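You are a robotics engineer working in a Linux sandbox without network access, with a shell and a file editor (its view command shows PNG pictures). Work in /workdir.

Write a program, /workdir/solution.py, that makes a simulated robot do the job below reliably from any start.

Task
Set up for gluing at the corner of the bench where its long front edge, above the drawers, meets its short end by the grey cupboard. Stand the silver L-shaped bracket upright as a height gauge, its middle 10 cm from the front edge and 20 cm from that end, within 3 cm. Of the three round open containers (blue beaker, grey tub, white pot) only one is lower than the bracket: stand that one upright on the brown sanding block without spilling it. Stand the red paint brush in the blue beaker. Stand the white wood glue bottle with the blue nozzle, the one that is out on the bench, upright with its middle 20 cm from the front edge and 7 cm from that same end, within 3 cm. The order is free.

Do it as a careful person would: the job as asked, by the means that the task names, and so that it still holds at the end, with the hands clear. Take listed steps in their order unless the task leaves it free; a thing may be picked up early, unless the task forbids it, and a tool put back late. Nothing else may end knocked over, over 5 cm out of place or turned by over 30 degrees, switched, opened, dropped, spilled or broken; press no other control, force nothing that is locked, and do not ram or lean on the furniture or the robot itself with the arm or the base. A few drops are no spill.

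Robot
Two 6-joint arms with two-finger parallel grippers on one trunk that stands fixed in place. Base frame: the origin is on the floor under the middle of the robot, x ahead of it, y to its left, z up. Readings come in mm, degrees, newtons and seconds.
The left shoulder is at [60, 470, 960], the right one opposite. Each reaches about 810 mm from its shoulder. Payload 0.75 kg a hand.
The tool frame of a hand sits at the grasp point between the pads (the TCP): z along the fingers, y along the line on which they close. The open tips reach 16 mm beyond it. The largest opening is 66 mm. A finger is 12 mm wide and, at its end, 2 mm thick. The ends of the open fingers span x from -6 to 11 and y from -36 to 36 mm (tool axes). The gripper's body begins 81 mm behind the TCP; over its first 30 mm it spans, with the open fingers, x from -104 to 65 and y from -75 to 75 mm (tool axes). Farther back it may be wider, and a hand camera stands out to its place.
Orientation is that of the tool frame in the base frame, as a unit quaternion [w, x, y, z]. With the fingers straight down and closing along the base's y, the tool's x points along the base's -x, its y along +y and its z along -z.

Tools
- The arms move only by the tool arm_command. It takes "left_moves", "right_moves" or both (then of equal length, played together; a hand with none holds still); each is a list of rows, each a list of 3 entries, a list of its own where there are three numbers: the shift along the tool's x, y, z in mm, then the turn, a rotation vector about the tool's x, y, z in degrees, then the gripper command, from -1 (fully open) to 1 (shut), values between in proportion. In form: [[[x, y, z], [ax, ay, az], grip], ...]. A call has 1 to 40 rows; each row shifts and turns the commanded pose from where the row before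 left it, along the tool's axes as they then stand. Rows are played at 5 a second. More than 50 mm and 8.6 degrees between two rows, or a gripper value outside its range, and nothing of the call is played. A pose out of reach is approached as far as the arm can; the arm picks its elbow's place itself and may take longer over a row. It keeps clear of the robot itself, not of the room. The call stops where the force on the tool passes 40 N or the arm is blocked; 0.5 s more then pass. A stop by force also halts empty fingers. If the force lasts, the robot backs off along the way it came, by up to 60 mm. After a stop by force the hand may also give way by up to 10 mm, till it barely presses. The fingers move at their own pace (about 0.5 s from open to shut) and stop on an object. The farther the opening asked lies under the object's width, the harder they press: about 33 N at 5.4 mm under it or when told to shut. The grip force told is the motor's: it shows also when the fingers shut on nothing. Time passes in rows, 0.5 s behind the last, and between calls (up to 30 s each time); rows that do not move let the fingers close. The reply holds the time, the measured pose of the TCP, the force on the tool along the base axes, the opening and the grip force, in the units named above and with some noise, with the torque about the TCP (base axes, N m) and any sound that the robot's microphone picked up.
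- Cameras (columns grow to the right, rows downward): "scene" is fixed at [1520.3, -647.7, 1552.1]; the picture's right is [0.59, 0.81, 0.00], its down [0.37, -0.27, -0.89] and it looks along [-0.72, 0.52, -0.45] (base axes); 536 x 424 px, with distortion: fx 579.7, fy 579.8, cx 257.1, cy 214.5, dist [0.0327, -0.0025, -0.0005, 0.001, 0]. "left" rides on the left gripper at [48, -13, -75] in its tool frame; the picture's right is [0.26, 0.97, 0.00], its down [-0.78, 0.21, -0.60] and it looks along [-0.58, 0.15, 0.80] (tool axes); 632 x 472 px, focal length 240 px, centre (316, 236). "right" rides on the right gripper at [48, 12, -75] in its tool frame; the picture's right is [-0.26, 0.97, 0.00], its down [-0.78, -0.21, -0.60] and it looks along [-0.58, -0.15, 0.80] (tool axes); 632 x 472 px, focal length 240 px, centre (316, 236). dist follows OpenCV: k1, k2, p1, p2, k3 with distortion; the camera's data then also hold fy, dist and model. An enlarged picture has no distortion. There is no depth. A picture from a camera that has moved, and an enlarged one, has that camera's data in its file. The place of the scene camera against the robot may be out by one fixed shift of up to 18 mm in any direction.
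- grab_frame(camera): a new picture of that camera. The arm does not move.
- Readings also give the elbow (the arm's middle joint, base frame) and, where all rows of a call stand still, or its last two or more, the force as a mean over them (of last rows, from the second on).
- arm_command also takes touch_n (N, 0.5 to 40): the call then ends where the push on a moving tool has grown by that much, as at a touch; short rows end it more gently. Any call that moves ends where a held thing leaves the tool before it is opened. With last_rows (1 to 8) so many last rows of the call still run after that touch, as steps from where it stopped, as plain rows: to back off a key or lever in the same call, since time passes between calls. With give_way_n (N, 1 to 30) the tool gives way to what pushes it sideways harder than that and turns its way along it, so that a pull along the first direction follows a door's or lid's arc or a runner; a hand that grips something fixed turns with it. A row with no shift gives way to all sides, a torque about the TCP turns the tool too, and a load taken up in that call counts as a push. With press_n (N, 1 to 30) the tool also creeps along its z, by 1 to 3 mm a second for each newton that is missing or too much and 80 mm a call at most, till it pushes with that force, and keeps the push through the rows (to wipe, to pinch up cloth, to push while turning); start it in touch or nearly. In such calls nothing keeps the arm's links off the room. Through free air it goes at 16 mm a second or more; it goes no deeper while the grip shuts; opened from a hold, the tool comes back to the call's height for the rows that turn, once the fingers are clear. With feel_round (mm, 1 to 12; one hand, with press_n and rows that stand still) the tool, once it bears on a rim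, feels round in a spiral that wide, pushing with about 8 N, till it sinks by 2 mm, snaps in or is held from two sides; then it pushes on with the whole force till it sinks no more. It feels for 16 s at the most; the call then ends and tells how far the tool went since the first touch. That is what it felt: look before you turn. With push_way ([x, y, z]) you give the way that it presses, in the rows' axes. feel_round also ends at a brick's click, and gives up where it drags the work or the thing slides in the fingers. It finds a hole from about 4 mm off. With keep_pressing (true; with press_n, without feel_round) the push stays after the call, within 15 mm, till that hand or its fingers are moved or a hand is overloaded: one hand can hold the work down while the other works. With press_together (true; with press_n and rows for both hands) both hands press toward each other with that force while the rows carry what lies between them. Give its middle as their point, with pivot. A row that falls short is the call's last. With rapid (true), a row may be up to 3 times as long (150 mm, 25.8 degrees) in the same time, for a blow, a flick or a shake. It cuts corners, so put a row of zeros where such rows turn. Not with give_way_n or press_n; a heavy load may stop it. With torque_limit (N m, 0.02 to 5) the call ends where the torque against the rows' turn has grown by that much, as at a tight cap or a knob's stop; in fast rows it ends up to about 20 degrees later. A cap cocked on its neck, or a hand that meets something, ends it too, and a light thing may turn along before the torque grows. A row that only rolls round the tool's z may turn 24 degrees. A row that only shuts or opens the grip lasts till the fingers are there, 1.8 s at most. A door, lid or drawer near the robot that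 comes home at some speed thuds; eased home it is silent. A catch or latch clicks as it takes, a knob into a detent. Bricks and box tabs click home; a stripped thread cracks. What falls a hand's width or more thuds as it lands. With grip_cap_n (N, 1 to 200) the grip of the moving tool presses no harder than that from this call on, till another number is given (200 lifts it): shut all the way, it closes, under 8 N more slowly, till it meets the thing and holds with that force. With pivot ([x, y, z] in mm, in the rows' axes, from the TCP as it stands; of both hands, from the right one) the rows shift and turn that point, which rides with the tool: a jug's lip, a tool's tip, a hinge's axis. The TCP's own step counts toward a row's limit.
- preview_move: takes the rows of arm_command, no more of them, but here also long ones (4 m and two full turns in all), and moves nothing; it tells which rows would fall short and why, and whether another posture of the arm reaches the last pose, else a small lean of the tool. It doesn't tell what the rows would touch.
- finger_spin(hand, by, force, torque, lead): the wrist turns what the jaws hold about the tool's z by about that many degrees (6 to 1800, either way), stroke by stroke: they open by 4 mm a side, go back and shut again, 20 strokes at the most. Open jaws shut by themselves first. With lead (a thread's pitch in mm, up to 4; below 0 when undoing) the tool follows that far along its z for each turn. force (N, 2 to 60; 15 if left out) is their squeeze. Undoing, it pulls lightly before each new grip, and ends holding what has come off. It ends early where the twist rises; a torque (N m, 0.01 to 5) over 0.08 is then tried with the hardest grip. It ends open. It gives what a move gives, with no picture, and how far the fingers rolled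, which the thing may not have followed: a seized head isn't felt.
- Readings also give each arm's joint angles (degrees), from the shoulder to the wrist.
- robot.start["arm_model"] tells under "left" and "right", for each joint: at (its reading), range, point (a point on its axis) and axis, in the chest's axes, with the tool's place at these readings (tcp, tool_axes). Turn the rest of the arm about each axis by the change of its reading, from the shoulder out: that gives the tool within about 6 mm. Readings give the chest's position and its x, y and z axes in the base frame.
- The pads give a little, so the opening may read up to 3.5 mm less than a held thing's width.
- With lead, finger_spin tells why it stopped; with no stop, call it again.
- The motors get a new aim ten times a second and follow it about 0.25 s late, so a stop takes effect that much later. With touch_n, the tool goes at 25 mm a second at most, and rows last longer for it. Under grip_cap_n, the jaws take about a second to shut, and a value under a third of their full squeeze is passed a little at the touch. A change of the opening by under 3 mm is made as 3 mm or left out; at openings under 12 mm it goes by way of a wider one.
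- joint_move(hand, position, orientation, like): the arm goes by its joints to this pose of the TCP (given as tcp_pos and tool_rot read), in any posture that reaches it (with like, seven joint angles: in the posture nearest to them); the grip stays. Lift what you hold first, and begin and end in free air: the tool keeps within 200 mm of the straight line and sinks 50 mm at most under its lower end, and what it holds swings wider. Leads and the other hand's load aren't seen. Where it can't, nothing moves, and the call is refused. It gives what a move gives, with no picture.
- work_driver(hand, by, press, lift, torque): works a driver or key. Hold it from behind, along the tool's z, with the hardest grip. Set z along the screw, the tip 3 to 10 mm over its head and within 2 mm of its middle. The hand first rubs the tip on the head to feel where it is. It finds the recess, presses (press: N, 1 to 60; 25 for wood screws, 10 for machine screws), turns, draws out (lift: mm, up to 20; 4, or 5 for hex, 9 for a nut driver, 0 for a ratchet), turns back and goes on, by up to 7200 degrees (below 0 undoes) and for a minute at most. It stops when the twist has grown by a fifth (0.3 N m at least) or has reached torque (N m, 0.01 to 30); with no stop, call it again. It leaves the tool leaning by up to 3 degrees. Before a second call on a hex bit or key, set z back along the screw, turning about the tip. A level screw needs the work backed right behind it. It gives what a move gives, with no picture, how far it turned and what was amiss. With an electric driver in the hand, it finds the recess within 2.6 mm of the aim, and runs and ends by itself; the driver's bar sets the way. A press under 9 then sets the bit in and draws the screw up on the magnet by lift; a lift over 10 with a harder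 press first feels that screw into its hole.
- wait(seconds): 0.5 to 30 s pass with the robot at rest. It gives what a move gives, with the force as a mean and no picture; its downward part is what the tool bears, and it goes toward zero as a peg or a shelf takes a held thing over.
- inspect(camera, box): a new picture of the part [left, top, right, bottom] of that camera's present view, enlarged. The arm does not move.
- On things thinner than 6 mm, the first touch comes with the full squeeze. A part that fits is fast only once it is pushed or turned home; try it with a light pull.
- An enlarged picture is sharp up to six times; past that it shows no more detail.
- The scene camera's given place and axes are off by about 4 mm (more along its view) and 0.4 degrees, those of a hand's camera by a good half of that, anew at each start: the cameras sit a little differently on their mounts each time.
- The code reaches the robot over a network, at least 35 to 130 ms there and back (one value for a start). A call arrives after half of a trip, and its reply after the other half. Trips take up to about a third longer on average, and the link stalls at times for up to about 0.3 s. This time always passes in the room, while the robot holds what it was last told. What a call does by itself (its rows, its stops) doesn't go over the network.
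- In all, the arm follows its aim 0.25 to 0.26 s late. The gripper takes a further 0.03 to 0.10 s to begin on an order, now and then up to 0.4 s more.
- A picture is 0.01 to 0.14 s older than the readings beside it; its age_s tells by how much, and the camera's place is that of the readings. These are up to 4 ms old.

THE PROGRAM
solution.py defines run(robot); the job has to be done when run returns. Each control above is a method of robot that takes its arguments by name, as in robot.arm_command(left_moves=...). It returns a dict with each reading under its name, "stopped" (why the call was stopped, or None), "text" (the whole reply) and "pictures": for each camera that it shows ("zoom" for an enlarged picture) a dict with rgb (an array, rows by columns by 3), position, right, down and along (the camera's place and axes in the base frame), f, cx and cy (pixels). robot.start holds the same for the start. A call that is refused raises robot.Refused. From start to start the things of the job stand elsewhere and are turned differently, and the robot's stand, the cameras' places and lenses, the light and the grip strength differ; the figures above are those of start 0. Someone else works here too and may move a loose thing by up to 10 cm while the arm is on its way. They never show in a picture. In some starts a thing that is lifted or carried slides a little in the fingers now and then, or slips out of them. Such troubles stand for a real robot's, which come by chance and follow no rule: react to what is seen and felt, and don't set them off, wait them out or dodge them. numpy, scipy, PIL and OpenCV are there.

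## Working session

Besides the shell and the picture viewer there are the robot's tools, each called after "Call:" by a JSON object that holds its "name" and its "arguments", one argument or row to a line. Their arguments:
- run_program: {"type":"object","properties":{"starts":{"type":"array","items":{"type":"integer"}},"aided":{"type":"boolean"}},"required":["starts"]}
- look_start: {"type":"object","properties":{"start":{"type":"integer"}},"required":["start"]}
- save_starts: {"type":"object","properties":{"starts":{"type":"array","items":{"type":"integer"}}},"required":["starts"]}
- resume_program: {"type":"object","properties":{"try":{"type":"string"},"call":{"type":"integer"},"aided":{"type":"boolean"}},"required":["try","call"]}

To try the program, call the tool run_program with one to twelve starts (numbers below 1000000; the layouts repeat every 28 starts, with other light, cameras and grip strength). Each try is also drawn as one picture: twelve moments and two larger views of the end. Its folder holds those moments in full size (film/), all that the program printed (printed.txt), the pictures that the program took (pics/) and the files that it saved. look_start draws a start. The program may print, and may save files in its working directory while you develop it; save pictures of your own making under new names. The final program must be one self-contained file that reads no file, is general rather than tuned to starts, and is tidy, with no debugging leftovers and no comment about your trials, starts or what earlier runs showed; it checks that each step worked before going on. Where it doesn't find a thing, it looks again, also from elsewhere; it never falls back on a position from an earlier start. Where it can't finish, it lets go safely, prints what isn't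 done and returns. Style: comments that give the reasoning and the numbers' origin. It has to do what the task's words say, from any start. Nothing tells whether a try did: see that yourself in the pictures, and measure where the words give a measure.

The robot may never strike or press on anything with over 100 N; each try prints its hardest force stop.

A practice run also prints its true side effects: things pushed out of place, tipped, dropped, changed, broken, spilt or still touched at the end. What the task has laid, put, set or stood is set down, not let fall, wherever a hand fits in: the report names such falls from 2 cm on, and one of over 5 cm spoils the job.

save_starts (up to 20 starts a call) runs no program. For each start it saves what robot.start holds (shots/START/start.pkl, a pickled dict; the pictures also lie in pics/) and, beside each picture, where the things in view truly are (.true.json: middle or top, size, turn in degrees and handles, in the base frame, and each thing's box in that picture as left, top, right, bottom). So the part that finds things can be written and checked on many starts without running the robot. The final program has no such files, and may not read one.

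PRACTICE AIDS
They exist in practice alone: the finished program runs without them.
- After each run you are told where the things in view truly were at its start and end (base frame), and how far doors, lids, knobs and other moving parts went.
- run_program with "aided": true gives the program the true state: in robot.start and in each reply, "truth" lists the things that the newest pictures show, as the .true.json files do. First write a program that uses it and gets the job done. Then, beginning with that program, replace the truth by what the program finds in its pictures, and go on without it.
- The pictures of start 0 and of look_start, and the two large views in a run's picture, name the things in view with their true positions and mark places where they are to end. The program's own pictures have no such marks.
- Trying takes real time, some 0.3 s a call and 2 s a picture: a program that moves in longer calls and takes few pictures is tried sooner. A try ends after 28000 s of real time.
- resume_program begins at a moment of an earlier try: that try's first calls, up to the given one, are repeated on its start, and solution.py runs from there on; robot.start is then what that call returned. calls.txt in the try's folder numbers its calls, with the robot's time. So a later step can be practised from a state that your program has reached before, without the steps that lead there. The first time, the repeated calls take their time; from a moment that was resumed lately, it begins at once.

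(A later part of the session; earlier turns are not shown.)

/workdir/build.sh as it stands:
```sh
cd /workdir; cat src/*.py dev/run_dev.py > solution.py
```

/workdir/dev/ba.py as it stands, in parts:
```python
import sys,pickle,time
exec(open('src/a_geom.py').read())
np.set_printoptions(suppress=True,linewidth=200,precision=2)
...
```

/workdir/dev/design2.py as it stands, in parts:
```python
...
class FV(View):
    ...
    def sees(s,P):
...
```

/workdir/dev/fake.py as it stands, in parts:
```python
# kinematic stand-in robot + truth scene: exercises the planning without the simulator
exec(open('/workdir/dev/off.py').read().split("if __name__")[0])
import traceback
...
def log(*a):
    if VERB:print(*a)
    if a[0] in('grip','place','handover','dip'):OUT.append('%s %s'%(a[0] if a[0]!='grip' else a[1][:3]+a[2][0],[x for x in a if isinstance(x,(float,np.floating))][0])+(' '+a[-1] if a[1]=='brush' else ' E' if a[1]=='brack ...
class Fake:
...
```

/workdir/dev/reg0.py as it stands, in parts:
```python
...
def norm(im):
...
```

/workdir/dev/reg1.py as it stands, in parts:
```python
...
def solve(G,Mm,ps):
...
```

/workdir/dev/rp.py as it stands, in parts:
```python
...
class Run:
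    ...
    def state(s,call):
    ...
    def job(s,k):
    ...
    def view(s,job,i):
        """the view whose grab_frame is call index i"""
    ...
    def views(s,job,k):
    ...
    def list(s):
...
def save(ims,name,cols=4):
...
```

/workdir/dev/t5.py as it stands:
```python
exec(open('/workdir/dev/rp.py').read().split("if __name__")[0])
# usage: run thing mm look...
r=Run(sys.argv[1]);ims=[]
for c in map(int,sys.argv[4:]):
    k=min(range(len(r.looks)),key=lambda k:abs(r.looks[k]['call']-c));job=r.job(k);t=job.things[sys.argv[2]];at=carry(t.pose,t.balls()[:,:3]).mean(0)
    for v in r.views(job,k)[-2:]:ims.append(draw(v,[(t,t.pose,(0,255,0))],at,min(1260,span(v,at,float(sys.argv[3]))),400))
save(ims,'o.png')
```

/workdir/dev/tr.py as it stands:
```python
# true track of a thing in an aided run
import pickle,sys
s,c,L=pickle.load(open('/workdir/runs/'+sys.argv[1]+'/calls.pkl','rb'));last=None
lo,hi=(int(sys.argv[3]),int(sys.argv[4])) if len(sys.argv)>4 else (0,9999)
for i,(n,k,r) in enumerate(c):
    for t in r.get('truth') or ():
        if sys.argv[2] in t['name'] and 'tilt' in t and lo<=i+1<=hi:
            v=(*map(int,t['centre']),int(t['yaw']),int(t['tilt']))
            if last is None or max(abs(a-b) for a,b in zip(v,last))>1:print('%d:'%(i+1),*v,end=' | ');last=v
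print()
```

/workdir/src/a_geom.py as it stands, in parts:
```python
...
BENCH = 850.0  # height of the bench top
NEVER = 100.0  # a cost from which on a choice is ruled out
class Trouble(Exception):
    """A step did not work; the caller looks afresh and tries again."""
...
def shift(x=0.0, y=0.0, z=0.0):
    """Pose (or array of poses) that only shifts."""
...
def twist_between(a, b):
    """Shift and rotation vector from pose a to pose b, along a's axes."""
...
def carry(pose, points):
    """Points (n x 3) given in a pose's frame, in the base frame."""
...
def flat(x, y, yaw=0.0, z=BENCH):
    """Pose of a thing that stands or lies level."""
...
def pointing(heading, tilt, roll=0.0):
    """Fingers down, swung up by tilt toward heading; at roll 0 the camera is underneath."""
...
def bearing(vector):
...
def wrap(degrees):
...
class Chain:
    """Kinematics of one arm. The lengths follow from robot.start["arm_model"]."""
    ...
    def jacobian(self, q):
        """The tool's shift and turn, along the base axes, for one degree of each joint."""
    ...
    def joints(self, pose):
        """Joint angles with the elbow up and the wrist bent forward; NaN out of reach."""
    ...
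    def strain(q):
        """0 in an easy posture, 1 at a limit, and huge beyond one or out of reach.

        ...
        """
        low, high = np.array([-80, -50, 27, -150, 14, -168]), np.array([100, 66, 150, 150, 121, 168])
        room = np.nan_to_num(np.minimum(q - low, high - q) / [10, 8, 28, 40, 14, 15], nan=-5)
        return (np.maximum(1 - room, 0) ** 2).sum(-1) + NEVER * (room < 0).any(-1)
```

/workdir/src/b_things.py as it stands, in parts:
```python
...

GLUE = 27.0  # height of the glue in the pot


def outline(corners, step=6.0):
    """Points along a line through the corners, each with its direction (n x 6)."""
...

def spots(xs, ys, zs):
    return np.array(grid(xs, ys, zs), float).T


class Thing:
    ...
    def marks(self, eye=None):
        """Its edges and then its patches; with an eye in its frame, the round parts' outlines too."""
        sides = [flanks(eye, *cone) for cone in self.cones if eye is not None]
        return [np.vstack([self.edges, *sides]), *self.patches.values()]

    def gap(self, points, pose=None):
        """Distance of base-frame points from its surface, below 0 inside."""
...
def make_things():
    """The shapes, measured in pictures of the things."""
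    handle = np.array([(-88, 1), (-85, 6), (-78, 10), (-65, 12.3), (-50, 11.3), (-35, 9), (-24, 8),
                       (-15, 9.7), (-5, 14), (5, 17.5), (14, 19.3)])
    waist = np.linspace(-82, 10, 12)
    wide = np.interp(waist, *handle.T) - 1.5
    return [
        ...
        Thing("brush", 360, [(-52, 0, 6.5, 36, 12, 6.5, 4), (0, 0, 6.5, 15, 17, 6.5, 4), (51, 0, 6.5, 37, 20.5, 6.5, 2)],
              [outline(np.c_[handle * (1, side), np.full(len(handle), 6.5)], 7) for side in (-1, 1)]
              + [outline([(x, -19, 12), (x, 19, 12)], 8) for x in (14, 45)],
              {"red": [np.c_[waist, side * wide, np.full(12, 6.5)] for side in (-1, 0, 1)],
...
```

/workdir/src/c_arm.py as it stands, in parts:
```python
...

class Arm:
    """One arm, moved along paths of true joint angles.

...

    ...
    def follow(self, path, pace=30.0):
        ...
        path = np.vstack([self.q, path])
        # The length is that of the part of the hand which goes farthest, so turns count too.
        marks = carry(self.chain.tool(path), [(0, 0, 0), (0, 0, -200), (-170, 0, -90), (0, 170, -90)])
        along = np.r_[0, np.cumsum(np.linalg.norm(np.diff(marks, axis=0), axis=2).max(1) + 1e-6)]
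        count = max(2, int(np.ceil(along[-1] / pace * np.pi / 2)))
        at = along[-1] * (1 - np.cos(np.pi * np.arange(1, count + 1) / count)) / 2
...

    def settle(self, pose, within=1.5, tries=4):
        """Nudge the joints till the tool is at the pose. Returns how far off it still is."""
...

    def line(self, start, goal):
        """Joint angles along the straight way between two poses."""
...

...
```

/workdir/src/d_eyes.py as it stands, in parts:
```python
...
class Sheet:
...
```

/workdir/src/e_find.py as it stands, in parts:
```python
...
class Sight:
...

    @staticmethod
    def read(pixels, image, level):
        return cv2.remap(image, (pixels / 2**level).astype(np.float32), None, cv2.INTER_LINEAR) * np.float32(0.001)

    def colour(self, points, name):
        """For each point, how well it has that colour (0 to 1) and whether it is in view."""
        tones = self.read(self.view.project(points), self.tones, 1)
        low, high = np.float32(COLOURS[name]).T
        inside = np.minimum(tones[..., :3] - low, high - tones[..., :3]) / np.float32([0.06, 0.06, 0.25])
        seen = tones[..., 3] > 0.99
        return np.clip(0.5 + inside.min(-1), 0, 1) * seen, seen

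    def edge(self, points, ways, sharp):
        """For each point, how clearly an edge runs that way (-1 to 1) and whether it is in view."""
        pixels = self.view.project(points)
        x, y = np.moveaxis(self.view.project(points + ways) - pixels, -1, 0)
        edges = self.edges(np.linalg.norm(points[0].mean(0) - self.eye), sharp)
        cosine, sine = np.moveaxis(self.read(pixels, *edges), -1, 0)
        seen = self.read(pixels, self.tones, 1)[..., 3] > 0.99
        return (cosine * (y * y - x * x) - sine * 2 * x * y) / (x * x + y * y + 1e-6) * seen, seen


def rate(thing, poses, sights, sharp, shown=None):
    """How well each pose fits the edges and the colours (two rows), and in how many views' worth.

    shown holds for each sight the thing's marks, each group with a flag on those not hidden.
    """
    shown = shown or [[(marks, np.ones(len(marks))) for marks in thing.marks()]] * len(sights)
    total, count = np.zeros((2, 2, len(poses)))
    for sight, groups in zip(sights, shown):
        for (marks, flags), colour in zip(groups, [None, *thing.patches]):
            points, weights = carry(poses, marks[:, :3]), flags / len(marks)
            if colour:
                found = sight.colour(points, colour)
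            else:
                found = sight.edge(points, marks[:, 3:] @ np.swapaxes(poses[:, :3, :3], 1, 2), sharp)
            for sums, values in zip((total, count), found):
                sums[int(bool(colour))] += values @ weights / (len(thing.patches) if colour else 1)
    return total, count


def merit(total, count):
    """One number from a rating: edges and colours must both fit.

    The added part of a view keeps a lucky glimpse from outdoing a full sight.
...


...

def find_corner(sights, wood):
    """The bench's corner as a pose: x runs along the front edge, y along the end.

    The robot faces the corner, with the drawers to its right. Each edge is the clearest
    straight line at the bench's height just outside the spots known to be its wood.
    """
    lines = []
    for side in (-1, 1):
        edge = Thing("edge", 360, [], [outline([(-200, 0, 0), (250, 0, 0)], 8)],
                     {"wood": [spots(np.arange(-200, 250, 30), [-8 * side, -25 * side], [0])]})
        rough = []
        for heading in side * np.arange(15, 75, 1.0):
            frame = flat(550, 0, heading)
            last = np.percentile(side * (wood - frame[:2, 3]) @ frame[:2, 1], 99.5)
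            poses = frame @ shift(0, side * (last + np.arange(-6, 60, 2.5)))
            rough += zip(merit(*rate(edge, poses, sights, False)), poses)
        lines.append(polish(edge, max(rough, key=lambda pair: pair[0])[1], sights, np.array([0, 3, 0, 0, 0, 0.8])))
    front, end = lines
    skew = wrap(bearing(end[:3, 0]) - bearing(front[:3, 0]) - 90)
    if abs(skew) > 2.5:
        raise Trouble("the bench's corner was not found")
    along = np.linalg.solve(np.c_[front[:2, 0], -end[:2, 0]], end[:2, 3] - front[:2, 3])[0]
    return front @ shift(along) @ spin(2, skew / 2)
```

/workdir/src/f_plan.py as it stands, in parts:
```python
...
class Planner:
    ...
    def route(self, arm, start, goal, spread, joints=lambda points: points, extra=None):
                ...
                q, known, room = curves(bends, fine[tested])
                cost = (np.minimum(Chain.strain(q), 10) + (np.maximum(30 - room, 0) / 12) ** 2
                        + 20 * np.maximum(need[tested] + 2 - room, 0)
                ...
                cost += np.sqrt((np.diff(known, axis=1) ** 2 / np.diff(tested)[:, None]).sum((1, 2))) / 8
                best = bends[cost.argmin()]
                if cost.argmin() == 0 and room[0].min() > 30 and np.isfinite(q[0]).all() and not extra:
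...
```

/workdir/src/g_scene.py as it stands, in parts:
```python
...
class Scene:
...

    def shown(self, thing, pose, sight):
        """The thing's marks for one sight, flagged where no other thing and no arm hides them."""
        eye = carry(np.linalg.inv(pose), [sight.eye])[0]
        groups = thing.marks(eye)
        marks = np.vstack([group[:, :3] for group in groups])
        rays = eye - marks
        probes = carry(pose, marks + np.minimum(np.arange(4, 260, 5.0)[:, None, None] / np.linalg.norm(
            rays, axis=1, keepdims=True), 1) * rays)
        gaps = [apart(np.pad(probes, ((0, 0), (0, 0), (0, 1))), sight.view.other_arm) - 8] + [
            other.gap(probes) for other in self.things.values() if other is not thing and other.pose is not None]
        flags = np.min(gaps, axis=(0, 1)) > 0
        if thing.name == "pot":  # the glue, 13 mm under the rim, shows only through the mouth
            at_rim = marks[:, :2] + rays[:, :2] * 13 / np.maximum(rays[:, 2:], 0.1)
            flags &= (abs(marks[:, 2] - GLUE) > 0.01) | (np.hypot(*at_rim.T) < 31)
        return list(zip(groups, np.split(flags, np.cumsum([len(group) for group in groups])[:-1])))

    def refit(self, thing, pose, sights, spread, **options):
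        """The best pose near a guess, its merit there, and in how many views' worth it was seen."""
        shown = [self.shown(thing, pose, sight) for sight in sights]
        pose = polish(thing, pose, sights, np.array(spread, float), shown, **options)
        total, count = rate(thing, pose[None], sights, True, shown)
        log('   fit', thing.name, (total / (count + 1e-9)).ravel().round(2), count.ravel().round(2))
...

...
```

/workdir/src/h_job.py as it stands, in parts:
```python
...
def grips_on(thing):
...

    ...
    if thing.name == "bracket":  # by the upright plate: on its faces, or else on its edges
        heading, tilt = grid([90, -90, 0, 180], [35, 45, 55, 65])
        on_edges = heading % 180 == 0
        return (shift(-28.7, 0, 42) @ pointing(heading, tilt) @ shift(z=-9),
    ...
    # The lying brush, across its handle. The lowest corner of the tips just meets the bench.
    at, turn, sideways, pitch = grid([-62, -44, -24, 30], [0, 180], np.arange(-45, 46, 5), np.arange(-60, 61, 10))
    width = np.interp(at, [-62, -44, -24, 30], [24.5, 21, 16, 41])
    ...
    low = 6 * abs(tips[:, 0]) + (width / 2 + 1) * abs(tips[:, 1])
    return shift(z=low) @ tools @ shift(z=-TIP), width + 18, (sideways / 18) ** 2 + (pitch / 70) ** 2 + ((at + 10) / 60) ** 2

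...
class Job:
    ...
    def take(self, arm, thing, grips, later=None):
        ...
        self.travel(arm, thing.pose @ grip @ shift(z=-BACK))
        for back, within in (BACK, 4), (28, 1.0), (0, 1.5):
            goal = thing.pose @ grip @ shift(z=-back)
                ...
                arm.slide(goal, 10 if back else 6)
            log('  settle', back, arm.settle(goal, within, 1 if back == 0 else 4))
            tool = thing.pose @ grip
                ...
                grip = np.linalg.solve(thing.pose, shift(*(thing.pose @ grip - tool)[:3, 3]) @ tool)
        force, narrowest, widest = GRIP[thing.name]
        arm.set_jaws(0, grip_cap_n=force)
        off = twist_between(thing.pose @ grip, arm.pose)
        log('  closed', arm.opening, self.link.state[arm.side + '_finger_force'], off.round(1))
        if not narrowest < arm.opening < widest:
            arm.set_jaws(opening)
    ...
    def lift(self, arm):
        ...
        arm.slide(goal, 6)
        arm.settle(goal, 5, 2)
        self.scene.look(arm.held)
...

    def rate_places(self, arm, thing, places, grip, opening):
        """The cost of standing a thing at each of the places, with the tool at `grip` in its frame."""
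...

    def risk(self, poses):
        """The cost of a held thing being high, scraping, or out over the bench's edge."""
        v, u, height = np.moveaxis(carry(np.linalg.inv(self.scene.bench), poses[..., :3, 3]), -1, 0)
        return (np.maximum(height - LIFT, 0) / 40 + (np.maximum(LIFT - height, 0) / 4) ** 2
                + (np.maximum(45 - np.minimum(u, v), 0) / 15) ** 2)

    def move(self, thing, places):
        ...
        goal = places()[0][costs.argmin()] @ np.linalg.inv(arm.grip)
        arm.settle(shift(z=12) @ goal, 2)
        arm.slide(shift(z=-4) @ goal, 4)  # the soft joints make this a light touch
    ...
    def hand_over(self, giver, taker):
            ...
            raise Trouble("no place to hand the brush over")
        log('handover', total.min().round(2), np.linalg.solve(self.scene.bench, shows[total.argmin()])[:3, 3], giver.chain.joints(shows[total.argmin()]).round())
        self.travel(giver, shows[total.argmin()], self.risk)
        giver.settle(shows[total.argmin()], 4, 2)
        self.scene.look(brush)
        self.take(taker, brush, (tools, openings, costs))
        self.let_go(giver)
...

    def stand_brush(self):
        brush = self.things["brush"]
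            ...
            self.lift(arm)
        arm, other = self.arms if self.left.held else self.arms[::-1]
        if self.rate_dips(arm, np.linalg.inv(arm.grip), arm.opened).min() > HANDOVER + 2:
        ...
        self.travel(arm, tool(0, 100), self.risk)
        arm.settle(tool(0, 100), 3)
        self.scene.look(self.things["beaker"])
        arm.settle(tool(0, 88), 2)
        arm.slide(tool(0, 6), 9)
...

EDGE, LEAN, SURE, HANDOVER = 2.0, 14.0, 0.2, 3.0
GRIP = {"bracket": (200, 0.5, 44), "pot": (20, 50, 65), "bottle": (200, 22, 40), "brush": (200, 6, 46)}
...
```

View /workdir/o.png

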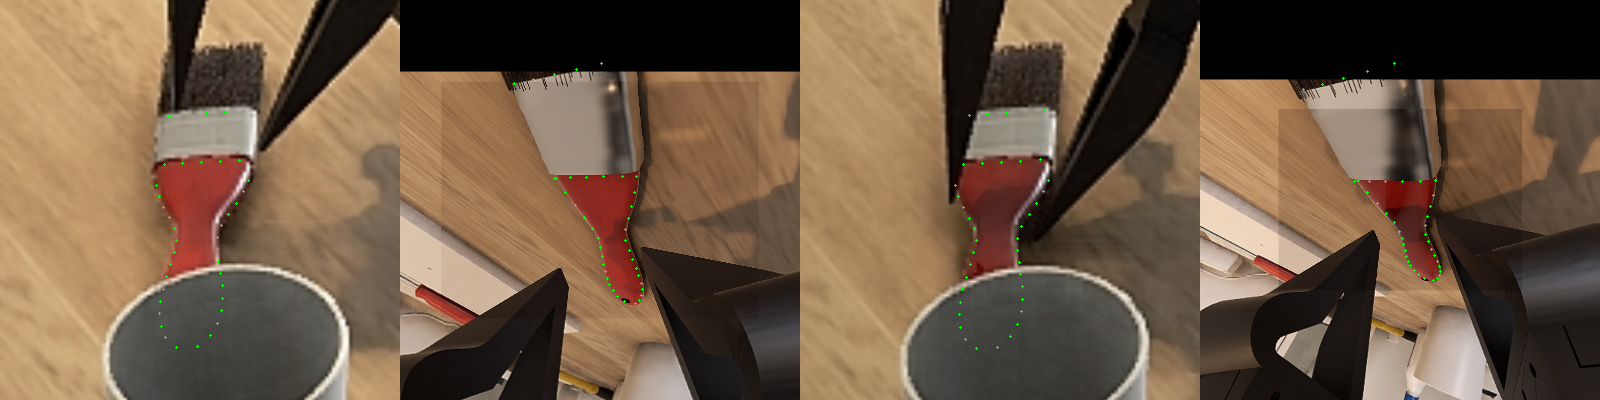

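```bash
cd /workdir
python3 - <<'EOF'
p='src/b_things.py';s=open(p).read()
s=s.replace('''GLUE = 27.0  # height of the glue in the pot
''','''GLUE = 27.0  # height of the glue in the pot
HANDLE = np.array([(-88, 1), (-85, 6), (-78, 10), (-65, 12.3), (-50, 11.3), (-35, 9), (-24, 8),
                   (-15, 9.7), (-5, 14), (5, 17.5), (14, 19.3)])  # the brush's half width along its length
''')
s=s.replace('''    handle = np.array([(-88, 1), (-85, 6), (-78, 10), (-65, 12.3), (-50, 11.3), (-35, 9), (-24, 8),
                       (-15, 9.7), (-5, 14), (5, 17.5), (14, 19.3)])
''','').replace('*handle.T','*HANDLE.T')
s=s.replace('''              [outline(np.c_[handle * (1, side), np.full(len(handle), 6.5)], 7) for side in (-1, 1)]
              + [outline(''','''              [outline(''')
s=s.replace('''def spots(xs''','''def handle_outline(eye):
    """The outline of the brush's handle, which is oval in section and 11 mm thick."""
    x, wide = HANDLE.T
    thick = np.minimum(wide, 5.5)
    across = np.c_[wide * (eye[2] - 6.5), -thick * eye[1]]
    rim = np.c_[wide, thick] * across / np.linalg.norm(across, axis=1, keepdims=True)
    return np.vstack([outline(np.c_[x, side * rim + (0, 6.5)], 7) for side in (-1, 1)])


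def spots(xs''')
s=s.replace('''if eye is not None]
''','''if eye is not None]
        if self.name == "brush":
            sides.append(handle_outline((0, 0, 300) if eye is None else eye))
''')
open(p,'w').write(s)

p='src/e_find.py';s=open(p).read()
a=s.index('def rate(');b=s.index('def merit(')
s=s[:a]+'''def rate(thing, poses, sights, sharp, shown=None):
    """How well each pose fits the edges and the colours (two rows), and in how many views' worth.

    shown holds for each sight the thing's marks and how much each counts. These weights stay
    the same for all poses, or a pose would gain by hiding its poorer marks.
    """
    total, count = np.zeros((2, 2, len(poses)))
    every = [(marks, None) for marks in thing.marks()]
    for k, sight in enumerate(sights):
        for (marks, weights), colour in zip(shown[k] if shown else every, [None, *thing.patches]):
            points = carry(poses, marks[:, :3])
            if colour:
                values, seen = sight.colour(points, colour)
            else:
                values, seen = sight.edge(points, marks[:, 3:] @ np.swapaxes(poses[:, :3, :3], 1, 2), sharp)
            row, size = (1, len(marks) * len(thing.patches)) if colour else (0, len(marks))
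            total[row] += (values @ weights if shown else values.sum(1)) / size
            count[row] += (weights.sum() if shown else seen.sum(1)) / size
    return total, count


'''+s[b:]
s=s.replace('''    def colour(self, points, name):''','''    def sees(self, points):
        return self.read(self.view.project(points), self.tones, 1)[..., 3] > 0.99

    def colour(self, points, name):''').replace('''        seen = self.read(pixels, self.tones, 1)[..., 3] > 0.99
''','''        seen = self.sees(points)
''')
open(p,'w').write(s)

p='src/g_scene.py';s=open(p).read()
a=s.index('    def shown(');b=s.index('    def refit(')
s=s[:a]+'''    def shown(self, thing, pose, sight):
        """The thing's marks for one sight, each with its weight: none if hidden, little if seen end-on."""
        eye = carry(np.linalg.inv(pose), [sight.eye])[0]
        groups = thing.marks(eye)
        marks = np.vstack([group[:, :3] for group in groups])
        lengths = np.linalg.norm(eye - marks, axis=1, keepdims=True)
        rays = (eye - marks) / lengths
        probes = carry(pose, marks + np.minimum(np.arange(4, 260, 5.0)[:, None, None], lengths) * rays)
        gaps = [apart(np.pad(probes, ((0, 0), (0, 0), (0, 1))), sight.view.other_arm) - 8] + [
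            other.gap(probes) for other in self.things.values() if other is not thing and other.pose is not None]
        weights = 1.0 * (np.min(gaps, axis=(0, 1)) > 0) * sight.sees(carry(pose[None], marks))[0]
        edges = len(groups[0])
        weights[:edges] *= np.linalg.norm(np.cross(rays[:edges], groups[0][:, 3:]), axis=1)
        if thing.name == "brush":  # seen along its length, the varnish only mirrors the room
            weights[edges:] *= 1 - rays[edges:, 0] ** 2
        if thing.name == "pot":  # the glue, 13 mm under the rim, shows only through the mouth
            at_rim = marks[:, :2] + rays[:, :2] * 13 / np.maximum(rays[:, 2:], 0.01)
            weights *= (abs(marks[:, 2] - GLUE) > 0.01) | (np.hypot(*at_rim.T) < 31)
        return list(zip(groups, np.split(weights, np.cumsum([len(group) for group in groups])[:-1])))

'''+s[b:]
open(p,'w').write(s)

p='src/c_arm.py';s=open(p).read()
a=s.index('    def settle(');b=s.index('    def line(')
s=s[:a]+'''    def settle(self, pose, within=3.0, tries=4):
        """Nudge the joints till the tool is at the pose. Returns how far off it still is.

        An error across the jaws counts double. The sticky shoulder and elbow are asked for
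        little, and less still where they would have to turn back; the wrist makes up for them.
        """
        weights = np.array([1, 2, 1, 1, 1, 1.0])
        for attempt in range(tries + 1):
            q, now = self.q, self.pose
            miss = weights * twist_between(now, pose)
            off = np.linalg.norm(miss[:3])
            if attempt == tries or off <= within and np.linalg.norm(miss[3:]) < 3:
                return off
            slope = weights[:, None] * (np.kron(np.eye(2), now[:3, :3].T) @ self.chain.jacobian(q))
            step = np.zeros(6)
            for _ in range(3):
                reluctance = np.array([1.5, 2, 1.5, 0.5, 0.5, 0.3]) * np.where(step * self.way < 0, [1, 3, 2, 1, 1, 1], 1)
                step = np.linalg.solve(slope.T @ slope + np.diag(reluctance**2), slope.T @ miss)
            self.drive([q + step], eagerness=0.8)  # rather short than past: a second turn would hunt

'''+s[b:]
open(p,'w').write(s)

p='src/a_geom.py';s=open(p).read()
s=s.replace('[-80, -50, 27, -150','[-80, -50, 38, -150').replace('[10, 8, 28, 40, 14, 15]','[10, 8, 24, 40, 14, 15]')
s=s.replace('''        return (np.maximum(1 - room, 0) ** 2).sum(-1)''','''        return np.maximum(1 - room, 0) ** 2 @ [1, 1, 3, 1, 1, 1]''').replace('"""0 in an easy posture, 1 at a limit,','"""0 in an easy posture, 1 or more at a limit,')
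open(p,'w').write(s)

p='src/f_plan.py';s=open(p).read()
a=s.index('                cost = (np.minimum(Chain.strain');b=s.index('                best = bends[cost')
s=s[:a]+'''                tools = arm.chain.tool(known)
                toll = (1 + np.minimum(Chain.strain(q), 10) + (np.maximum(30 - room, 0) / 12) ** 2
                        + (extra(tools @ arm.grip) if extra else 0))
                lengths = strides(tools) + 0.3 * abs(np.diff(known, axis=1)).max(-1)
                cost = (lengths * (toll[:, 1:] + toll[:, :-1])).sum(1) + 300 * (
                    np.maximum(need[tested] + 2 - room, 0) + 5 * (Chain.strain(q) >= NEVER)).sum(1)
'''+s[b:]
open(p,'w').write(s)
p='src/c_arm.py';s=open(p).read()
s=s.replace('''        # The length is that of the part of the hand which goes farthest, so turns count too.
        marks = carry(self.chain.tool(path), [(0, 0, 0), (0, 0, -200), (-170, 0, -90), (0, 170, -90)])
        along = np.r_[0, np.cumsum(np.linalg.norm(np.diff(marks, axis=0), axis=2).max(1) + 1e-6)]
''','''        along = np.r_[0, np.cumsum(strides(self.chain.tool(path)) + 1e-6)]
''').replace('''class Arm:''','''def strides(tools):
    """How far a hand goes from each pose to the next: its farthest-going part, so turns count too."""
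    marks = carry(tools, [(0, 0, 0), (0, 0, -200), (-170, 0, -90), (0, 170, -90)])
    return np.linalg.norm(np.diff(marks, axis=-3), axis=-1).max(-1)


class Arm:''')
open(p,'w').write(s)

p='src/h_job.py';s=open(p).read()
s=s.replace('np.arange(-45, 46, 5), np.arange(-60, 61, 10))','np.arange(-15, 16, 5), np.arange(-50, 51, 10))').replace('(sideways / 18) ** 2','(sideways / 11) ** 2')
s=s.replace('for back, within in (BACK, 4), (28, 1.0), (0, 1.5):','for back, within in (BACK, 6), (28, 2.5), (0, 3):').replace('within, 1 if back == 0 else 4)','within, 2 if back == 0 else 4)')
s=s.replace('''        force, narrowest, widest = GRIP[thing.name]
''','''        force, narrowest, widest = GRIP[thing.name]
        if carry(arm.pose, [(0, 0, TIP)])[0, 2] < BENCH + 12 and thing.name == "brush":
            arm.asked = opening - 10
            arm.slide(shift(z=-6) @ thing.pose @ grip, 4)  # the tips must stay down on the bench as they close
''')
s=s.replace('''        """The cost of a held thing being high, scraping, or out over the bench's edge."""''','''        """The cost of a held thing being high, scraping, over the bench's edge or among the tools behind."""''')
s=s.replace('''np.minimum(u, v), 0) / 15) ** 2)''','''np.minimum(u, v), 0) / 15) ** 2 + (np.maximum(u - 425, 0) / 10) ** 2)''')
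s=s.replace('arm.settle(shift(z=12) @ goal, 2)',"log('  settle', 12, arm.settle(shift(z=12) @ goal))").replace('arm.settle(tool(0, 88), 2)','arm.settle(tool(0, 88))').replace('arm.settle(tool(0, 100), 3)','arm.settle(tool(0, 100), 6)').replace('4, 2)\n        self.scene.look(brush)','8, 2)\n        self.scene.look(brush)').replace('arm.settle(goal, 5, 2)','arm.settle(goal, 7, 3)')
a=s.index('    def stand_brush(');b=s.index('        arm, other = self.arms if self.left.held')
s=s[:a]+'''    def draw_near(self):
        """Lay a fingertip on the brush's ferrule and draw it to where it can be gripped better.

        Far out and lying across the arm's reach, it could be gripped only with one finger high.
        """
        brush, arm = self.things["brush"], self.right
        self.rest(self.left)
        spot = carry(brush.pose, [(25, 0, 13)])[0]
        touch = shift(*spot) @ pointing(bearing(spot - arm.chain.shoulder), 42) @ shift(-6, 0, -TIP)
        tools, openings, costs = grips_on(brush)
        best = NEVER, None
        for pull in spots(np.arange(-100, 1, 20), np.arange(-100, 101, 20), [0]):
            pose, way = shift(*pull) @ brush.pose, spot + np.linspace(0, 1, 5)[:, None] * pull
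            front = np.linalg.solve(self.scene.bench, shift(*way[-1]))[1, 3]
            if front > 45 and all(other.gap(carry(pose, brush.balls()[:, :3])).min() > 30 for other in self.things.values()
                                  if other is not brush and other.pose is not None):
                cost = (costs + Chain.strain(arm.chain.joints(pose @ tools))).min() + np.linalg.norm(pull) / 100
                best = min(best, (cost, pull), key=lambda choice: choice[0])
        if best[1] is None or self.plan.cost_in(arm, touch, 0, spare=[brush]) >= NEVER:
            raise Trouble("no way to reach the brush")
        log('draw', round(best[0], 2), best[1], arm.chain.joints(touch).round())
        arm.set_jaws(0)
        self.travel(arm, shift(z=30) @ touch)
        arm.settle(shift(z=25) @ touch)
        self.scene.look(brush)
        arm.slide(shift(z=-7) @ touch, 6)
        log('  down', (arm.pose - touch)[:3, 3].round(1), self.link.state[arm.side + '_force'])
        arm.slide(shift(*best[1] - (0, 0, 7)) @ touch, 8)
        log('  down', (arm.pose - touch)[:3, 3].round(1), self.link.state[arm.side + '_force'])
        arm.slide(shift(z=60) @ arm.pose)
        brush.pose = shift(*best[1]) @ brush.pose
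        arm.set_jaws(OPEN)
        self.scene.look(brush)

    def pick_brush(self):
        """Take the brush with the hand, and by the grip, that leave the easiest way into the beaker."""
        brush, options = self.things["brush"], []
        if min(self.best_grip(arm, brush, grips_on(brush))[0] for arm in self.arms) > AWKWARD:
            self.draw_near()
        for arm, other in self.arms, self.arms[::-1]:
            if self.best_grip(arm, brush, grips_on(brush))[0] < NEVER:
                def later(*how, arm=arm, seconds=self.second_grips(other)):
                    return min(self.rate_dips(arm, *how).min(), HANDOVER + self.beside(seconds, *how)[2].min())
                options.append((self.best_grip(arm, brush, grips_on(brush), later)[0], later, arm, other))
        if not options:
            raise Trouble("no way to grip the brush")
        _, later, arm, other = min(options, key=lambda option: option[0])
        self.rest(other)
        self.take(arm, brush, grips_on(brush), later)
        self.lift(arm)

    def stand_brush(self):
        brush = self.things["brush"]
        if not any(arm.held for arm in self.arms):
            self.pick_brush()
'''+s[b:]
s=s.replace('EDGE, LEAN, SURE, HANDOVER = 2.0, 14.0, 0.2, 3.0','EDGE, LEAN, SURE, HANDOVER, AWKWARD = 2.0, 14.0, 0.2, 3.0, 2.8')
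open(p,'w').write(s)
EOF
sed -i "s/in('grip','place','handover','dip')/in('grip','place','handover','dip','draw')/" dev/fake.py
export OMP_NUM_THREADS=1 OPENBLAS_NUM_THREADS=1; (python3 dev/fake.py $(seq 0 13) >a.txt) & (python3 dev/fake.py $(seq 14 27) > b.txt); wait; cat a.txt b.txt | sed 's/ | place//g; s/ | /|/g; s/side/s/g; s/pitch/p/g; s/potl 0.14 0.0|//; s/handover/H/; s/cpu [0-9]* //; s/brul \([0-9.]*\) at -[5-7][^|]*/\1/'; sh build.sh
```

```text
0 163s bral 0.1 0.07|brur 4.75 at 30 s 0 p -40|H 1.31|0.29|dip 0.26|botl 0.0 0.0
1 170s bral 0.22 0.0|brur 3.89 at -24 s 0 p -30|H 1.01|0.11|dip 0.07|botl 0.0 0.0
2 168s bral 4.48 E 0.96|draw 1.42|brur 1.35 at -24 s 5 p 10|dip 0.33|botl 0.0 0.0
3 165s bral 0.09 0.0|draw 2.14|brur 4.89 at -24 s 5 p -40|H 1.0|0.1|dip 0.06|botl 0.0 0.0|!! no free way for the left arm
4 145s bral 0.25 0.0|brur 5.09 at -44 s 10 p 20|dip 2.28|botl 0.0 0.0
5 166s bral 0.25 0.0|brur 4.53 at 30 s 0 p -40|H 0.94|0.04|dip 0.01|botl 0.0 0.0
6 151s bral 0.03 0.0|brur 4.16 at -24 s 0 p -40|H 0.95|0.04|dip 0.01|botl 0.0 0.0|!! no free way for the left arm
7 161s bral 0.27 0.0|draw 0.87|brur 3.9 at -24 s 0 p -20|H 1.09|0.19|dip 0.15|botl 0.0 0.0|!! no free way for the left arm
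8 178s bral 0.03 0.0|brur 3.95 at -24 s 0 p -40|H 0.94|0.04|dip 0.01|botl 0.13 0.0
9 153s bral 1.52 0.95|brur 5.21 at 30 s 0 p -40|H 2.02|1.09|dip 0.87|botl 0.0 0.0
10 142s bral 0.32 0.0|brur 3.86 at -24 s 0 p 20|H 1.91|1.06|dip 0.02|botl 0.0 0.0|!! no free way for the left arm
11 143s bral 1.07 1.04|potl 0.15 0.0|brur 4.16 at -24 s 0 p -40|H 1.15|0.25|dip 0.22|botl 0.0 0.0
12 162s bral 0.03 0.0|brur 3.96 at -24 s 0 p -40|H 0.95|0.04|dip 0.01|botl 0.0 0.0
13 158s bral 0.05 0.02|brur 4.58 at -24 s 0 p -40|H 1.37|0.47|dip 0.43|botl 0.0 0.0
14 125s bral 0.03 0.0|brul 1.44 at -44 s 0 p 40|dip 0.01|botl 0.0 0.0
15 166s bral 0.24 0.0|draw 1.07|brur 5.16 at 30 s 5 p 40|H 1.04|0.14|dip 0.11|botl 0.0 0.0|!! no free way for the left arm
16 172s bral 0.03 0.0|draw 1.27|brur 4.34 at 30 s 0 p -40|H 0.94|0.04|dip 0.01|botl 0.0 0.0
17 146s bral 0.07 0.0|brur 3.87 at -24 s 0 p -30|H 0.96|0.05|dip 0.01|botl 0.0 0.0|!! no free way for the left arm
18 170s bral 2.79 2.5|brur 5.67 at -62 s 0 p 40|H 2.4|brul 1.5 at -22 s 90 p 10|dip 0.08|botl 0.0 0.0
19 175s bral 2.87 2.53|draw 1.32|brur 4.49 at -24 s 5 p -40|H 1.04|0.12|dip 0.08|botl 0.0 0.0
20 157s bral 0.28 0.0|brur 3.83 at -24 s 0 p -20|H 1.04|0.14|dip 0.1|botl 0.0 0.0|!! no free way for the left arm
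21 152s bral 0.03 0.0|brur 4.38 at 30 s 0 p -40|H 0.94|0.04|dip 0.01|botl 0.0 0.0
22 175s bral 0.03 0.0|draw 1.28|brur 4.59 at -24 s 5 p 10|H 1.48|0.58|dip 0.37|botl 0.0 0.0
23 149s bral 0.37 0.0|brur 5.63 at -24 s 10 p 20|H 1.94|1.74|dip 0.08|botl 0.0 0.0|!! no free way for the left arm
24 145s bral 0.5 0.0|brur 3.14 at -44 s 10 p -0|dip 0.27|botl 0.0 0.0
25 185s bral 0.93 0.89|draw 1.59|brur 4.27 at -24 s 5 p -30|H 1.01|0.11|dip 0.08|botl 0.0 0.0
26 138s bral 0.25 0.0|brur 1.28 at -24 s 0 p 10|dip 0.77|botl 0.0 0.0|!! no free way for the left arm
27 160s bral 0.75 0.17|brur 3.96 at -24 s 0 p -40|H 1.06|0.12|dip 0.08|botl 0.0 0.0|!! no free way for the left arm
```

```bash
cd /workdir && export OMP_NUM_THREADS=1 OPENBLAS_NUM_THREADS=1; V=1 python3 dev/fake.py 6 7 2 18| grep -E "route|cpu|grip b[or][ta]" | cut -c1-160 | sed 's/  */ /g'
```

```text
grip bracket left 0.03 30 [ 4. 37. 78. 49. 69. -104.] [[-1.0, 0.0, -28.7], [0.0, 0.71, -6.36], [0.0, -0.71, 48.36]] at -29 side 0 pitch 0
grip bottle left 0.0 54 [ 5. 30. 86. 87. 44. -106.] [[-0.87, 0.47, -3.29], [0.5, 0.81, -5.7], [0.0, -0.34, 145.39]] at 4 side 0 pitch 28
 route True 350.0 [32 33 33 33 33 32 32 32 31 32 32 32 33 33 33 32] 32.0 [] 107.2
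 route True 350.0 [32 35 36 36 35 34 33 32 32 31 31 32 32 32 32 32] 32.0 [] 106.9
 route True 350.0 [32 34 34 34 34 33 32 32 31 31 31 31 32 32 32 32] 32.0 [] 106.9
 route True 350.0 [32 34 34 34 34 33 33 32 32 32 32 32 32 32 32 32] 32.0 [] 107.1
 route True 350.0 [32 33 33 33 33 32 32 32 31 31 32 32 32 32 32 32] 32.0 [] 107.0
6 151s cpu 13 bral 0.03 | place 0.0 | potl 0.14 | place 0.0 | brur 4.16 at -24 side 0 pitch -40 | handover 0.95 | brul 0.04 at -53 side 90 pitch 10 | dip 0.01 |
grip bracket left 0.27 30 [ 49. 48. 58. -47. 70. 91.] [[1.0, 0.0, -28.7], [0.0, -0.71, 6.36], [0.0, -0.71, 48.36]] at -29 side 0 pitch 0
grip bottle left 0.0 54 [ 7. 33. 79. 78. 63. -106.] [[0.0, 0.94, -6.58], [1.0, 0.0, 0.0], [0.0, -0.34, 145.39]] at 8 side 0 pitch 70
 route True 355.0 [32 35 37 38 38 37 36 36 34 34 33 32 32 32 32 32] 32.0 [] 106.9
 route True 355.0 [32 34 35 35 35 35 34 33 33 32 32 32 32 32 32 32] 32.0 [] 106.9
 route True 355.0 [32 34 34 34 34 34 33 32 32 32 32 32 32 32 32 32] 32.0 [] 107.1
 route True 355.0 [32 34 34 34 34 33 33 32 32 32 32 32 32 32 32 32] 32.0 [] 107.1
 route True 355.0 [32 34 34 34 34 33 33 32 32 32 32 32 32 33 32 32] 32.0 [] 107.1
7 161s cpu 14 bral 0.27 | place 0.0 | potl 0.14 | place 0.0 | draw 0.87 | brur 3.9 at -24 side 0 pitch -20 | handover 1.09 | brul 0.19 at -68 side 90 pitch 10 |
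grip bracket left 4.48 62 [33. 23. 96. 2. 25. -4.] [[-0.0, -0.57, -23.54], [-1.0, 0.0, -0.0], [0.0, -0.82, 49.37]] at -33 side 0 pitch -35
grip bottle left 0.0 54 [ 36. 42. 62. -75. 27. 84.] [[0.94, 0.32, -2.25], [0.34, -0.88, 6.18], [0.0, -0.34, 145.39]] at 3 side 0 pitch 19
 route True 23.0 [32 32 32 32 33 30 23 26 30 30 37 45 52 51 44 32] 32.0 [] 102.9
2 168s cpu 8 bral 4.48 E | place 0.96 | potl 0.14 | place 0.0 | draw 1.42 | brur 1.35 at -24 side 5 pitch 10 | dip 0.33 | botl 0.0 | place 0.0
grip bracket left 2.79 30 [ 36. 22. 98. -10. 25. 14.] [[1.0, 0.0, -28.7], [0.0, -0.57, 5.16], [0.0, -0.82, 49.37]] at -29 side 0 pitch 0
grip bottle left 0.0 54 [ 34. 28. 88. -96. 28. 109.] [[-0.17, 0.93, -6.48], [0.98, 0.16, -1.14], [0.0, -0.34, 145.39]] at 8 side 0 pitch 68
18 170s cpu 9 bral 2.79 | place 2.5 | potl 0.14 | place 0.0 | brur 5.67 at -62 side 0 pitch 40 | handover 2.4 | brul 1.5 at -22 side 90 pitch 10 | dip 0.08 | bo
```

```bash
cd /workdir && python3 - <<'EOF'
p='src/h_job.py';s=open(p).read()
a=s.index('    def rate_places(');b=s.index('    def risk(')
s=s[:a]+'''    @staticmethod
    def level_way(start, goals):
        """x, y, z and turn of an upright thing now, and LIFT above each goal."""
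        start = np.r_[start[:3, 3], bearing(start[:3, 0])]
        return start, np.c_[goals[:, :3, 3] + (0, 0, LIFT), start[3] + wrap(bearing(goals[:, :3, 0]) - start[3])]

    @staticmethod
    def level_joints(arm, grip, points):
        x, y, z, yaw = np.moveaxis(points, -1, 0)
        return arm.chain.joints(flat(x, y, yaw, z) @ grip)

    def rate_places(self, arm, thing, places, grip, opening):
        """The cost of standing a thing at each of the places, with the tool at `grip` in its frame."""
        poses, costs = places
        load, spare = (thing, np.linalg.inv(grip)), [thing, self.things.get(SUPPORT.get(thing.name))]
        # The wrist must get there without turning over, as the thing has to stay upright.
        way = self.level_joints(arm, grip, np.linspace(*np.broadcast_arrays(*self.level_way(thing.pose, poses)), 12))
        steps = np.nan_to_num(abs(np.diff(way, axis=0)).max((0, 2)), nan=360)
        return (costs + Chain.strain(way[1:-1]).max(0) / 2 + (steps / 25) ** 2 + NEVER * (steps > 60)
                + self.plan.cost(arm, shift(z=LIFT) @ poses @ grip, opening, load=load)
                + self.plan.cost_in(arm, poses @ grip, opening, spare=spare))

    def carry_to(self, arm, pose):
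        """Bring the held thing, upright and as low as may be, to LIFT above a pose."""
        start, goals = self.level_way(arm.held.pose, pose[None])
        arm.follow(self.plan.route(arm, start, goals[0], np.array([60, 60, 40, 20.0]),
                                   lambda points: self.level_joints(arm, np.linalg.inv(arm.grip), points), self.risk), 18)

'''+s[b:]
s=s.replace('[35, 45, 55, 65])\n        on_edges','np.arange(35, 66, 5))\n        on_edges')
open(p,'w').write(s)
EOF
export OMP_NUM_THREADS=1 OPENBLAS_NUM_THREADS=1; (python3 dev/fake.py $(seq 0 13) >a.txt) & (python3 dev/fake.py $(seq 14 27) > b.txt); wait; cat a.txt b.txt | sed 's/ | place//g; s/ | /|/g;s/|brur.*dip [0-9.]*//; s/|brul.*dip [0-9.]*//; s/^\([0-9]*\) [0-9]*s/\1/' | paste - -; sh build.sh; python3 - <<'EOF'
exec(open('/workdir/dev/rp.py').read().split("if __name__")[0])
r=Run('013_start0');job=r.job(0);views=r.views(job,0);print(len(views))
for a in job.arms:a.error=np.zeros(12)
for v in views:v.locate()
job.scene.eyes.calibrate(views);S=[Sight(v) for v in views]
src=open('/workdir/src/e_find.py').read();src=src[src.index('def find_corner'):].replace("    front, end = lines","    front, end = lines;print([(l[:2,3],bearing(l[:3,0])) for l in lines]);globals().update(lines=lines)")
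exec(src)
try:find_corner(S,job.scene.eyes.wood)
except Trouble as e:print(e)
sh=Sheet((520,0),(800,900),1.0);ims=[]
acc=np.array([np.where(v.flatten(sh)[1][...,None],v.flatten(sh)[0],np.nan) for v in views]);im=(np.exp(np.nan_to_num(np.nanmedian(acc,0),nan=2.1))-8).clip(0,255).astype(np.uint8).copy()
for p in sh.pixel(job.scene.eyes.wood):cv2.circle(im,tuple(p.astype(int).tolist()),1,(0,255,0),-1)
for l in lines:
    a,b=sh.pixel(carry(l,[(-200,0,0),(250,0,0)])).astype(int).tolist();cv2.line(im,a,b,(255,0,0))
save([im],'o.png')
EOF
```

```text
0 cpu 8 bral 0.05 0.05|potl 0.15 0.01|botl 0.03 0.05	1 cpu 11 bral 0.18 0.06|potl 0.15 0.0|botl 0.01 0.01
2 cpu 7 bral 4.54 E 1.01|potl 0.15 0.0|draw 1.42|botl 0.06 0.09	3 cpu 11 bral 0.1 0.07|potl 0.15 0.01|draw 2.14|botl 0.02 0.02
4 cpu 9 bral 0.13 0.01|potl 0.15 0.0|botl 0.01 0.01	5 cpu 10 bral 0.15 0.04|potl 0.15 0.0|botl 0.03 0.04
6 cpu 10 bral 0.58 0.45|potl 0.15 0.0|botl 0.01 0.01	7 cpu 13 bral 0.35 0.09|potl 0.15 0.0|draw 0.87|botl 0.0 0.0
8 cpu 11 bral 0.1 0.07|potl 0.15 0.0|botl 0.19 0.06	9 cpu 9 bral 1.86 1.31|potl 0.16 0.01|botl 0.01 0.01
10 cpu 11 bral 0.33 0.01|potl 0.15 0.0|botl 0.01 0.01	11 cpu 10 bral 0.96 0.95|potl 0.19 0.04|botl 0.01 0.01
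12 cpu 11 bral 0.21 0.09|potl 0.15 0.0|botl 0.02 0.02	13 cpu 10 bral 0.14 0.11|potl 0.15 0.01|botl 0.02 0.03
14 cpu 8 bral 0.78 0.5|potl 0.16 0.0|botl 0.01 0.01	15 cpu 11 bral 0.3 0.06|potl 0.15 0.0|draw 1.07|botl 0.01 0.01
16 cpu 11 bral 0.02 0.02|potl 0.2 0.0|draw 1.27|botl 0.03 0.03	17 cpu 11 bral 0.13 0.03|potl 0.15 0.0|botl 0.03 0.03
18 cpu 11 bral 1.83 1.0|potl 0.15 0.0|botl 0.0 0.0	19 cpu 10 bral 1.97 1.02|potl 0.15 0.0|draw 1.32|botl 0.01 0.01
20 cpu 11 bral 0.34 0.05|potl 0.15 0.0|botl 0.01 0.01	21 cpu 9 bral 0.08 0.05|potl 0.15 0.0|botl 0.01 0.01
22 cpu 13 bral 0.05 0.05|potl 0.15 0.0|draw 1.28|botl 0.01 0.01	23 cpu 10 bral 0.43 0.01|potl 0.15 0.0|botl 0.01 0.01
24 cpu 10 bral 0.66 0.1|potl 0.15 0.0|botl 0.02 0.02	25 cpu 13 bral 1.88 1.78|potl 0.15 0.0|draw 1.59|botl 0.01 0.01
26 cpu 10 bral 0.18 0.07|potl 0.15 0.0|botl 0.02 0.03	27 cpu 10 bral 1.4 1.08|potl 0.15 0.01|botl 0.0 0.0
12
[(array([428.63, -78.82]), np.float64(-56.17953798332907)), (array([418.53, 131.47]), np.float64(44.78229006824248))]
the bench's corner was not found<stdin>:11: RuntimeWarning: All-NaN slice encountered
```

View /workdir/o.png

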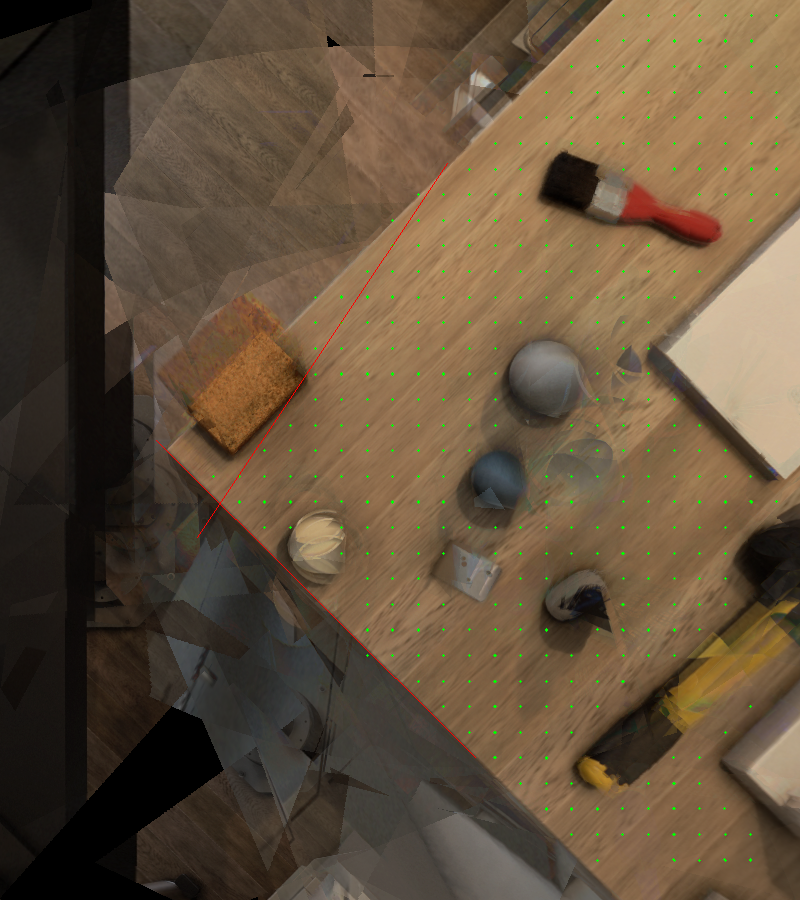

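```bash
cd /workdir && python3 - <<'EOF'
p='src/e_find.py';s=open(p).read()
a=s.index('def find_corner(')
s=s[:a]+'''def find_corner(sights, wood):
    """The bench's corner as a pose: x runs along the front edge, y along the end.

    The robot faces the corner, with the drawers to its right. The edges are the clearest two
    lines, square to each other and at the bench's height, just outside the spots known to be wood.
    """
    along = np.arange(20, 500, 30)
    front = Thing("front", 360, [], [outline([(0, 0, 0), (500, 0, 0)], 8)], {"wood": [spots(along, [8, 25], [0])]})
    end = Thing("end", 360, [], [outline([(0, 0, 0), (0, 500, 0)], 8)], {"wood": [spots([8, 25], along, [0])]})
    outward, rough = np.arange(-6, 45, 2.5), []
    for heading in np.arange(-75, -15, 1.0):
        frame = flat(0, 0, heading)
        frame = frame @ shift(*np.percentile(wood @ frame[:2, :2], 0.3, axis=0))
        by_end = merit(*rate(end, frame @ shift(x=-outward), sights, False))
        by_front = merit(*rate(front, frame @ shift(y=-outward), sights, False))
        rough.append((by_end.max() + by_front.max(), frame @ shift(-outward[by_end.argmax()], -outward[by_front.argmax()])))
    both = Thing("corner", 360, [], [front.edges, end.edges], {"wood": [front.patches["wood"], end.patches["wood"]]})
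    corner = polish(both, max(rough, key=lambda pair: pair[0])[1], sights, np.array([3, 3, 0, 0, 0, 0.6]))
    clear = [np.divide(*rate(edge, corner[None], sights, True))[0, 0] for edge in (front, end)]
    log('corner', corner[:2, 3].round(1), bearing(corner[:3, 0]).round(1), np.round(clear, 2), np.percentile((wood - corner[:2, 3]) @ corner[:2, :2], 0.3, axis=0).round())
    if not min(clear) > 0.12:
        raise Trouble("the bench's corner was not found")
    return corner
'''
open(p,'w').write(s)
EOF
cat > dev/t6.py <<'EOF'
exec(open('/workdir/dev/off.py').read().split("if __name__")[0])
def log(*a):print(*a[1:],end=' ')
for run in sorted(glob.glob('/workdir/runs/009*')):
    eyes,views,truth=load(run);c=find_corner([Sight(v) for v in views],eyes.wood);print('err',(c[:2,3]-truth['corner']).round())
exec(open('/workdir/dev/rp.py').read().split("if __name__")[0])
r=Run('013_start0');job=r.job(0);views=r.views(job,0);job.scene.eyes.calibrate(views);find_corner([Sight(v) for v in views],job.scene.eyes.wood)
EOF
export OMP_NUM_THREADS=1 OPENBLAS_NUM_THREADS=1; time python3 dev/t6.py
```

```text
[284.6  -0.8] -45.3 [0.61 0.78] [-4. 19.] err [-0. -2.]
[281.4  69.1] -45.4 [0.45 0.8 ] [11. 25.] err [-2. -3.]
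[285.   -0.5] -45.9 [0.62 0.67] [10. 19.] err [ 1. -2.]
[255.7  37. ] -45.1 [0.71 0.78] [25. 11.] err [7. 0.]
[251.6  39.6] -44.5 [0.7  0.69] [14.  9.] err [3. 3.]
[246.6  35. ] -45.5 [0.68 0.68] [11.  4.] err [-2. -2.]
[245.4 108.9] -45.2 [0.65 0.75] [11. 23.] err [-3.  1.]
[248.5  38.9] -45.1 [0.66 0.55] [13. 16.] err [-0.  2.]
[289.3  67.9] -45.3 [0.61 0.64] [23.  8.] err [ 5. -5.]
[254.   35.1] -45.3 [0.72 0.77] [ 8. 15.] err [ 5. -1.]
[245.5  35.3] -45.2 [0.64 0.59] [14. 19.] err [-3. -1.]
[320.3  35.7] -44.9 [0.36 0.74] [16. 19.] err [ 1. -1.]
corner [285.9  -0.8] -45.2 [0.47 0.79] [13. 17.]
real	0m34.223s
user	0m34.229s
sys	0m1.048s
```

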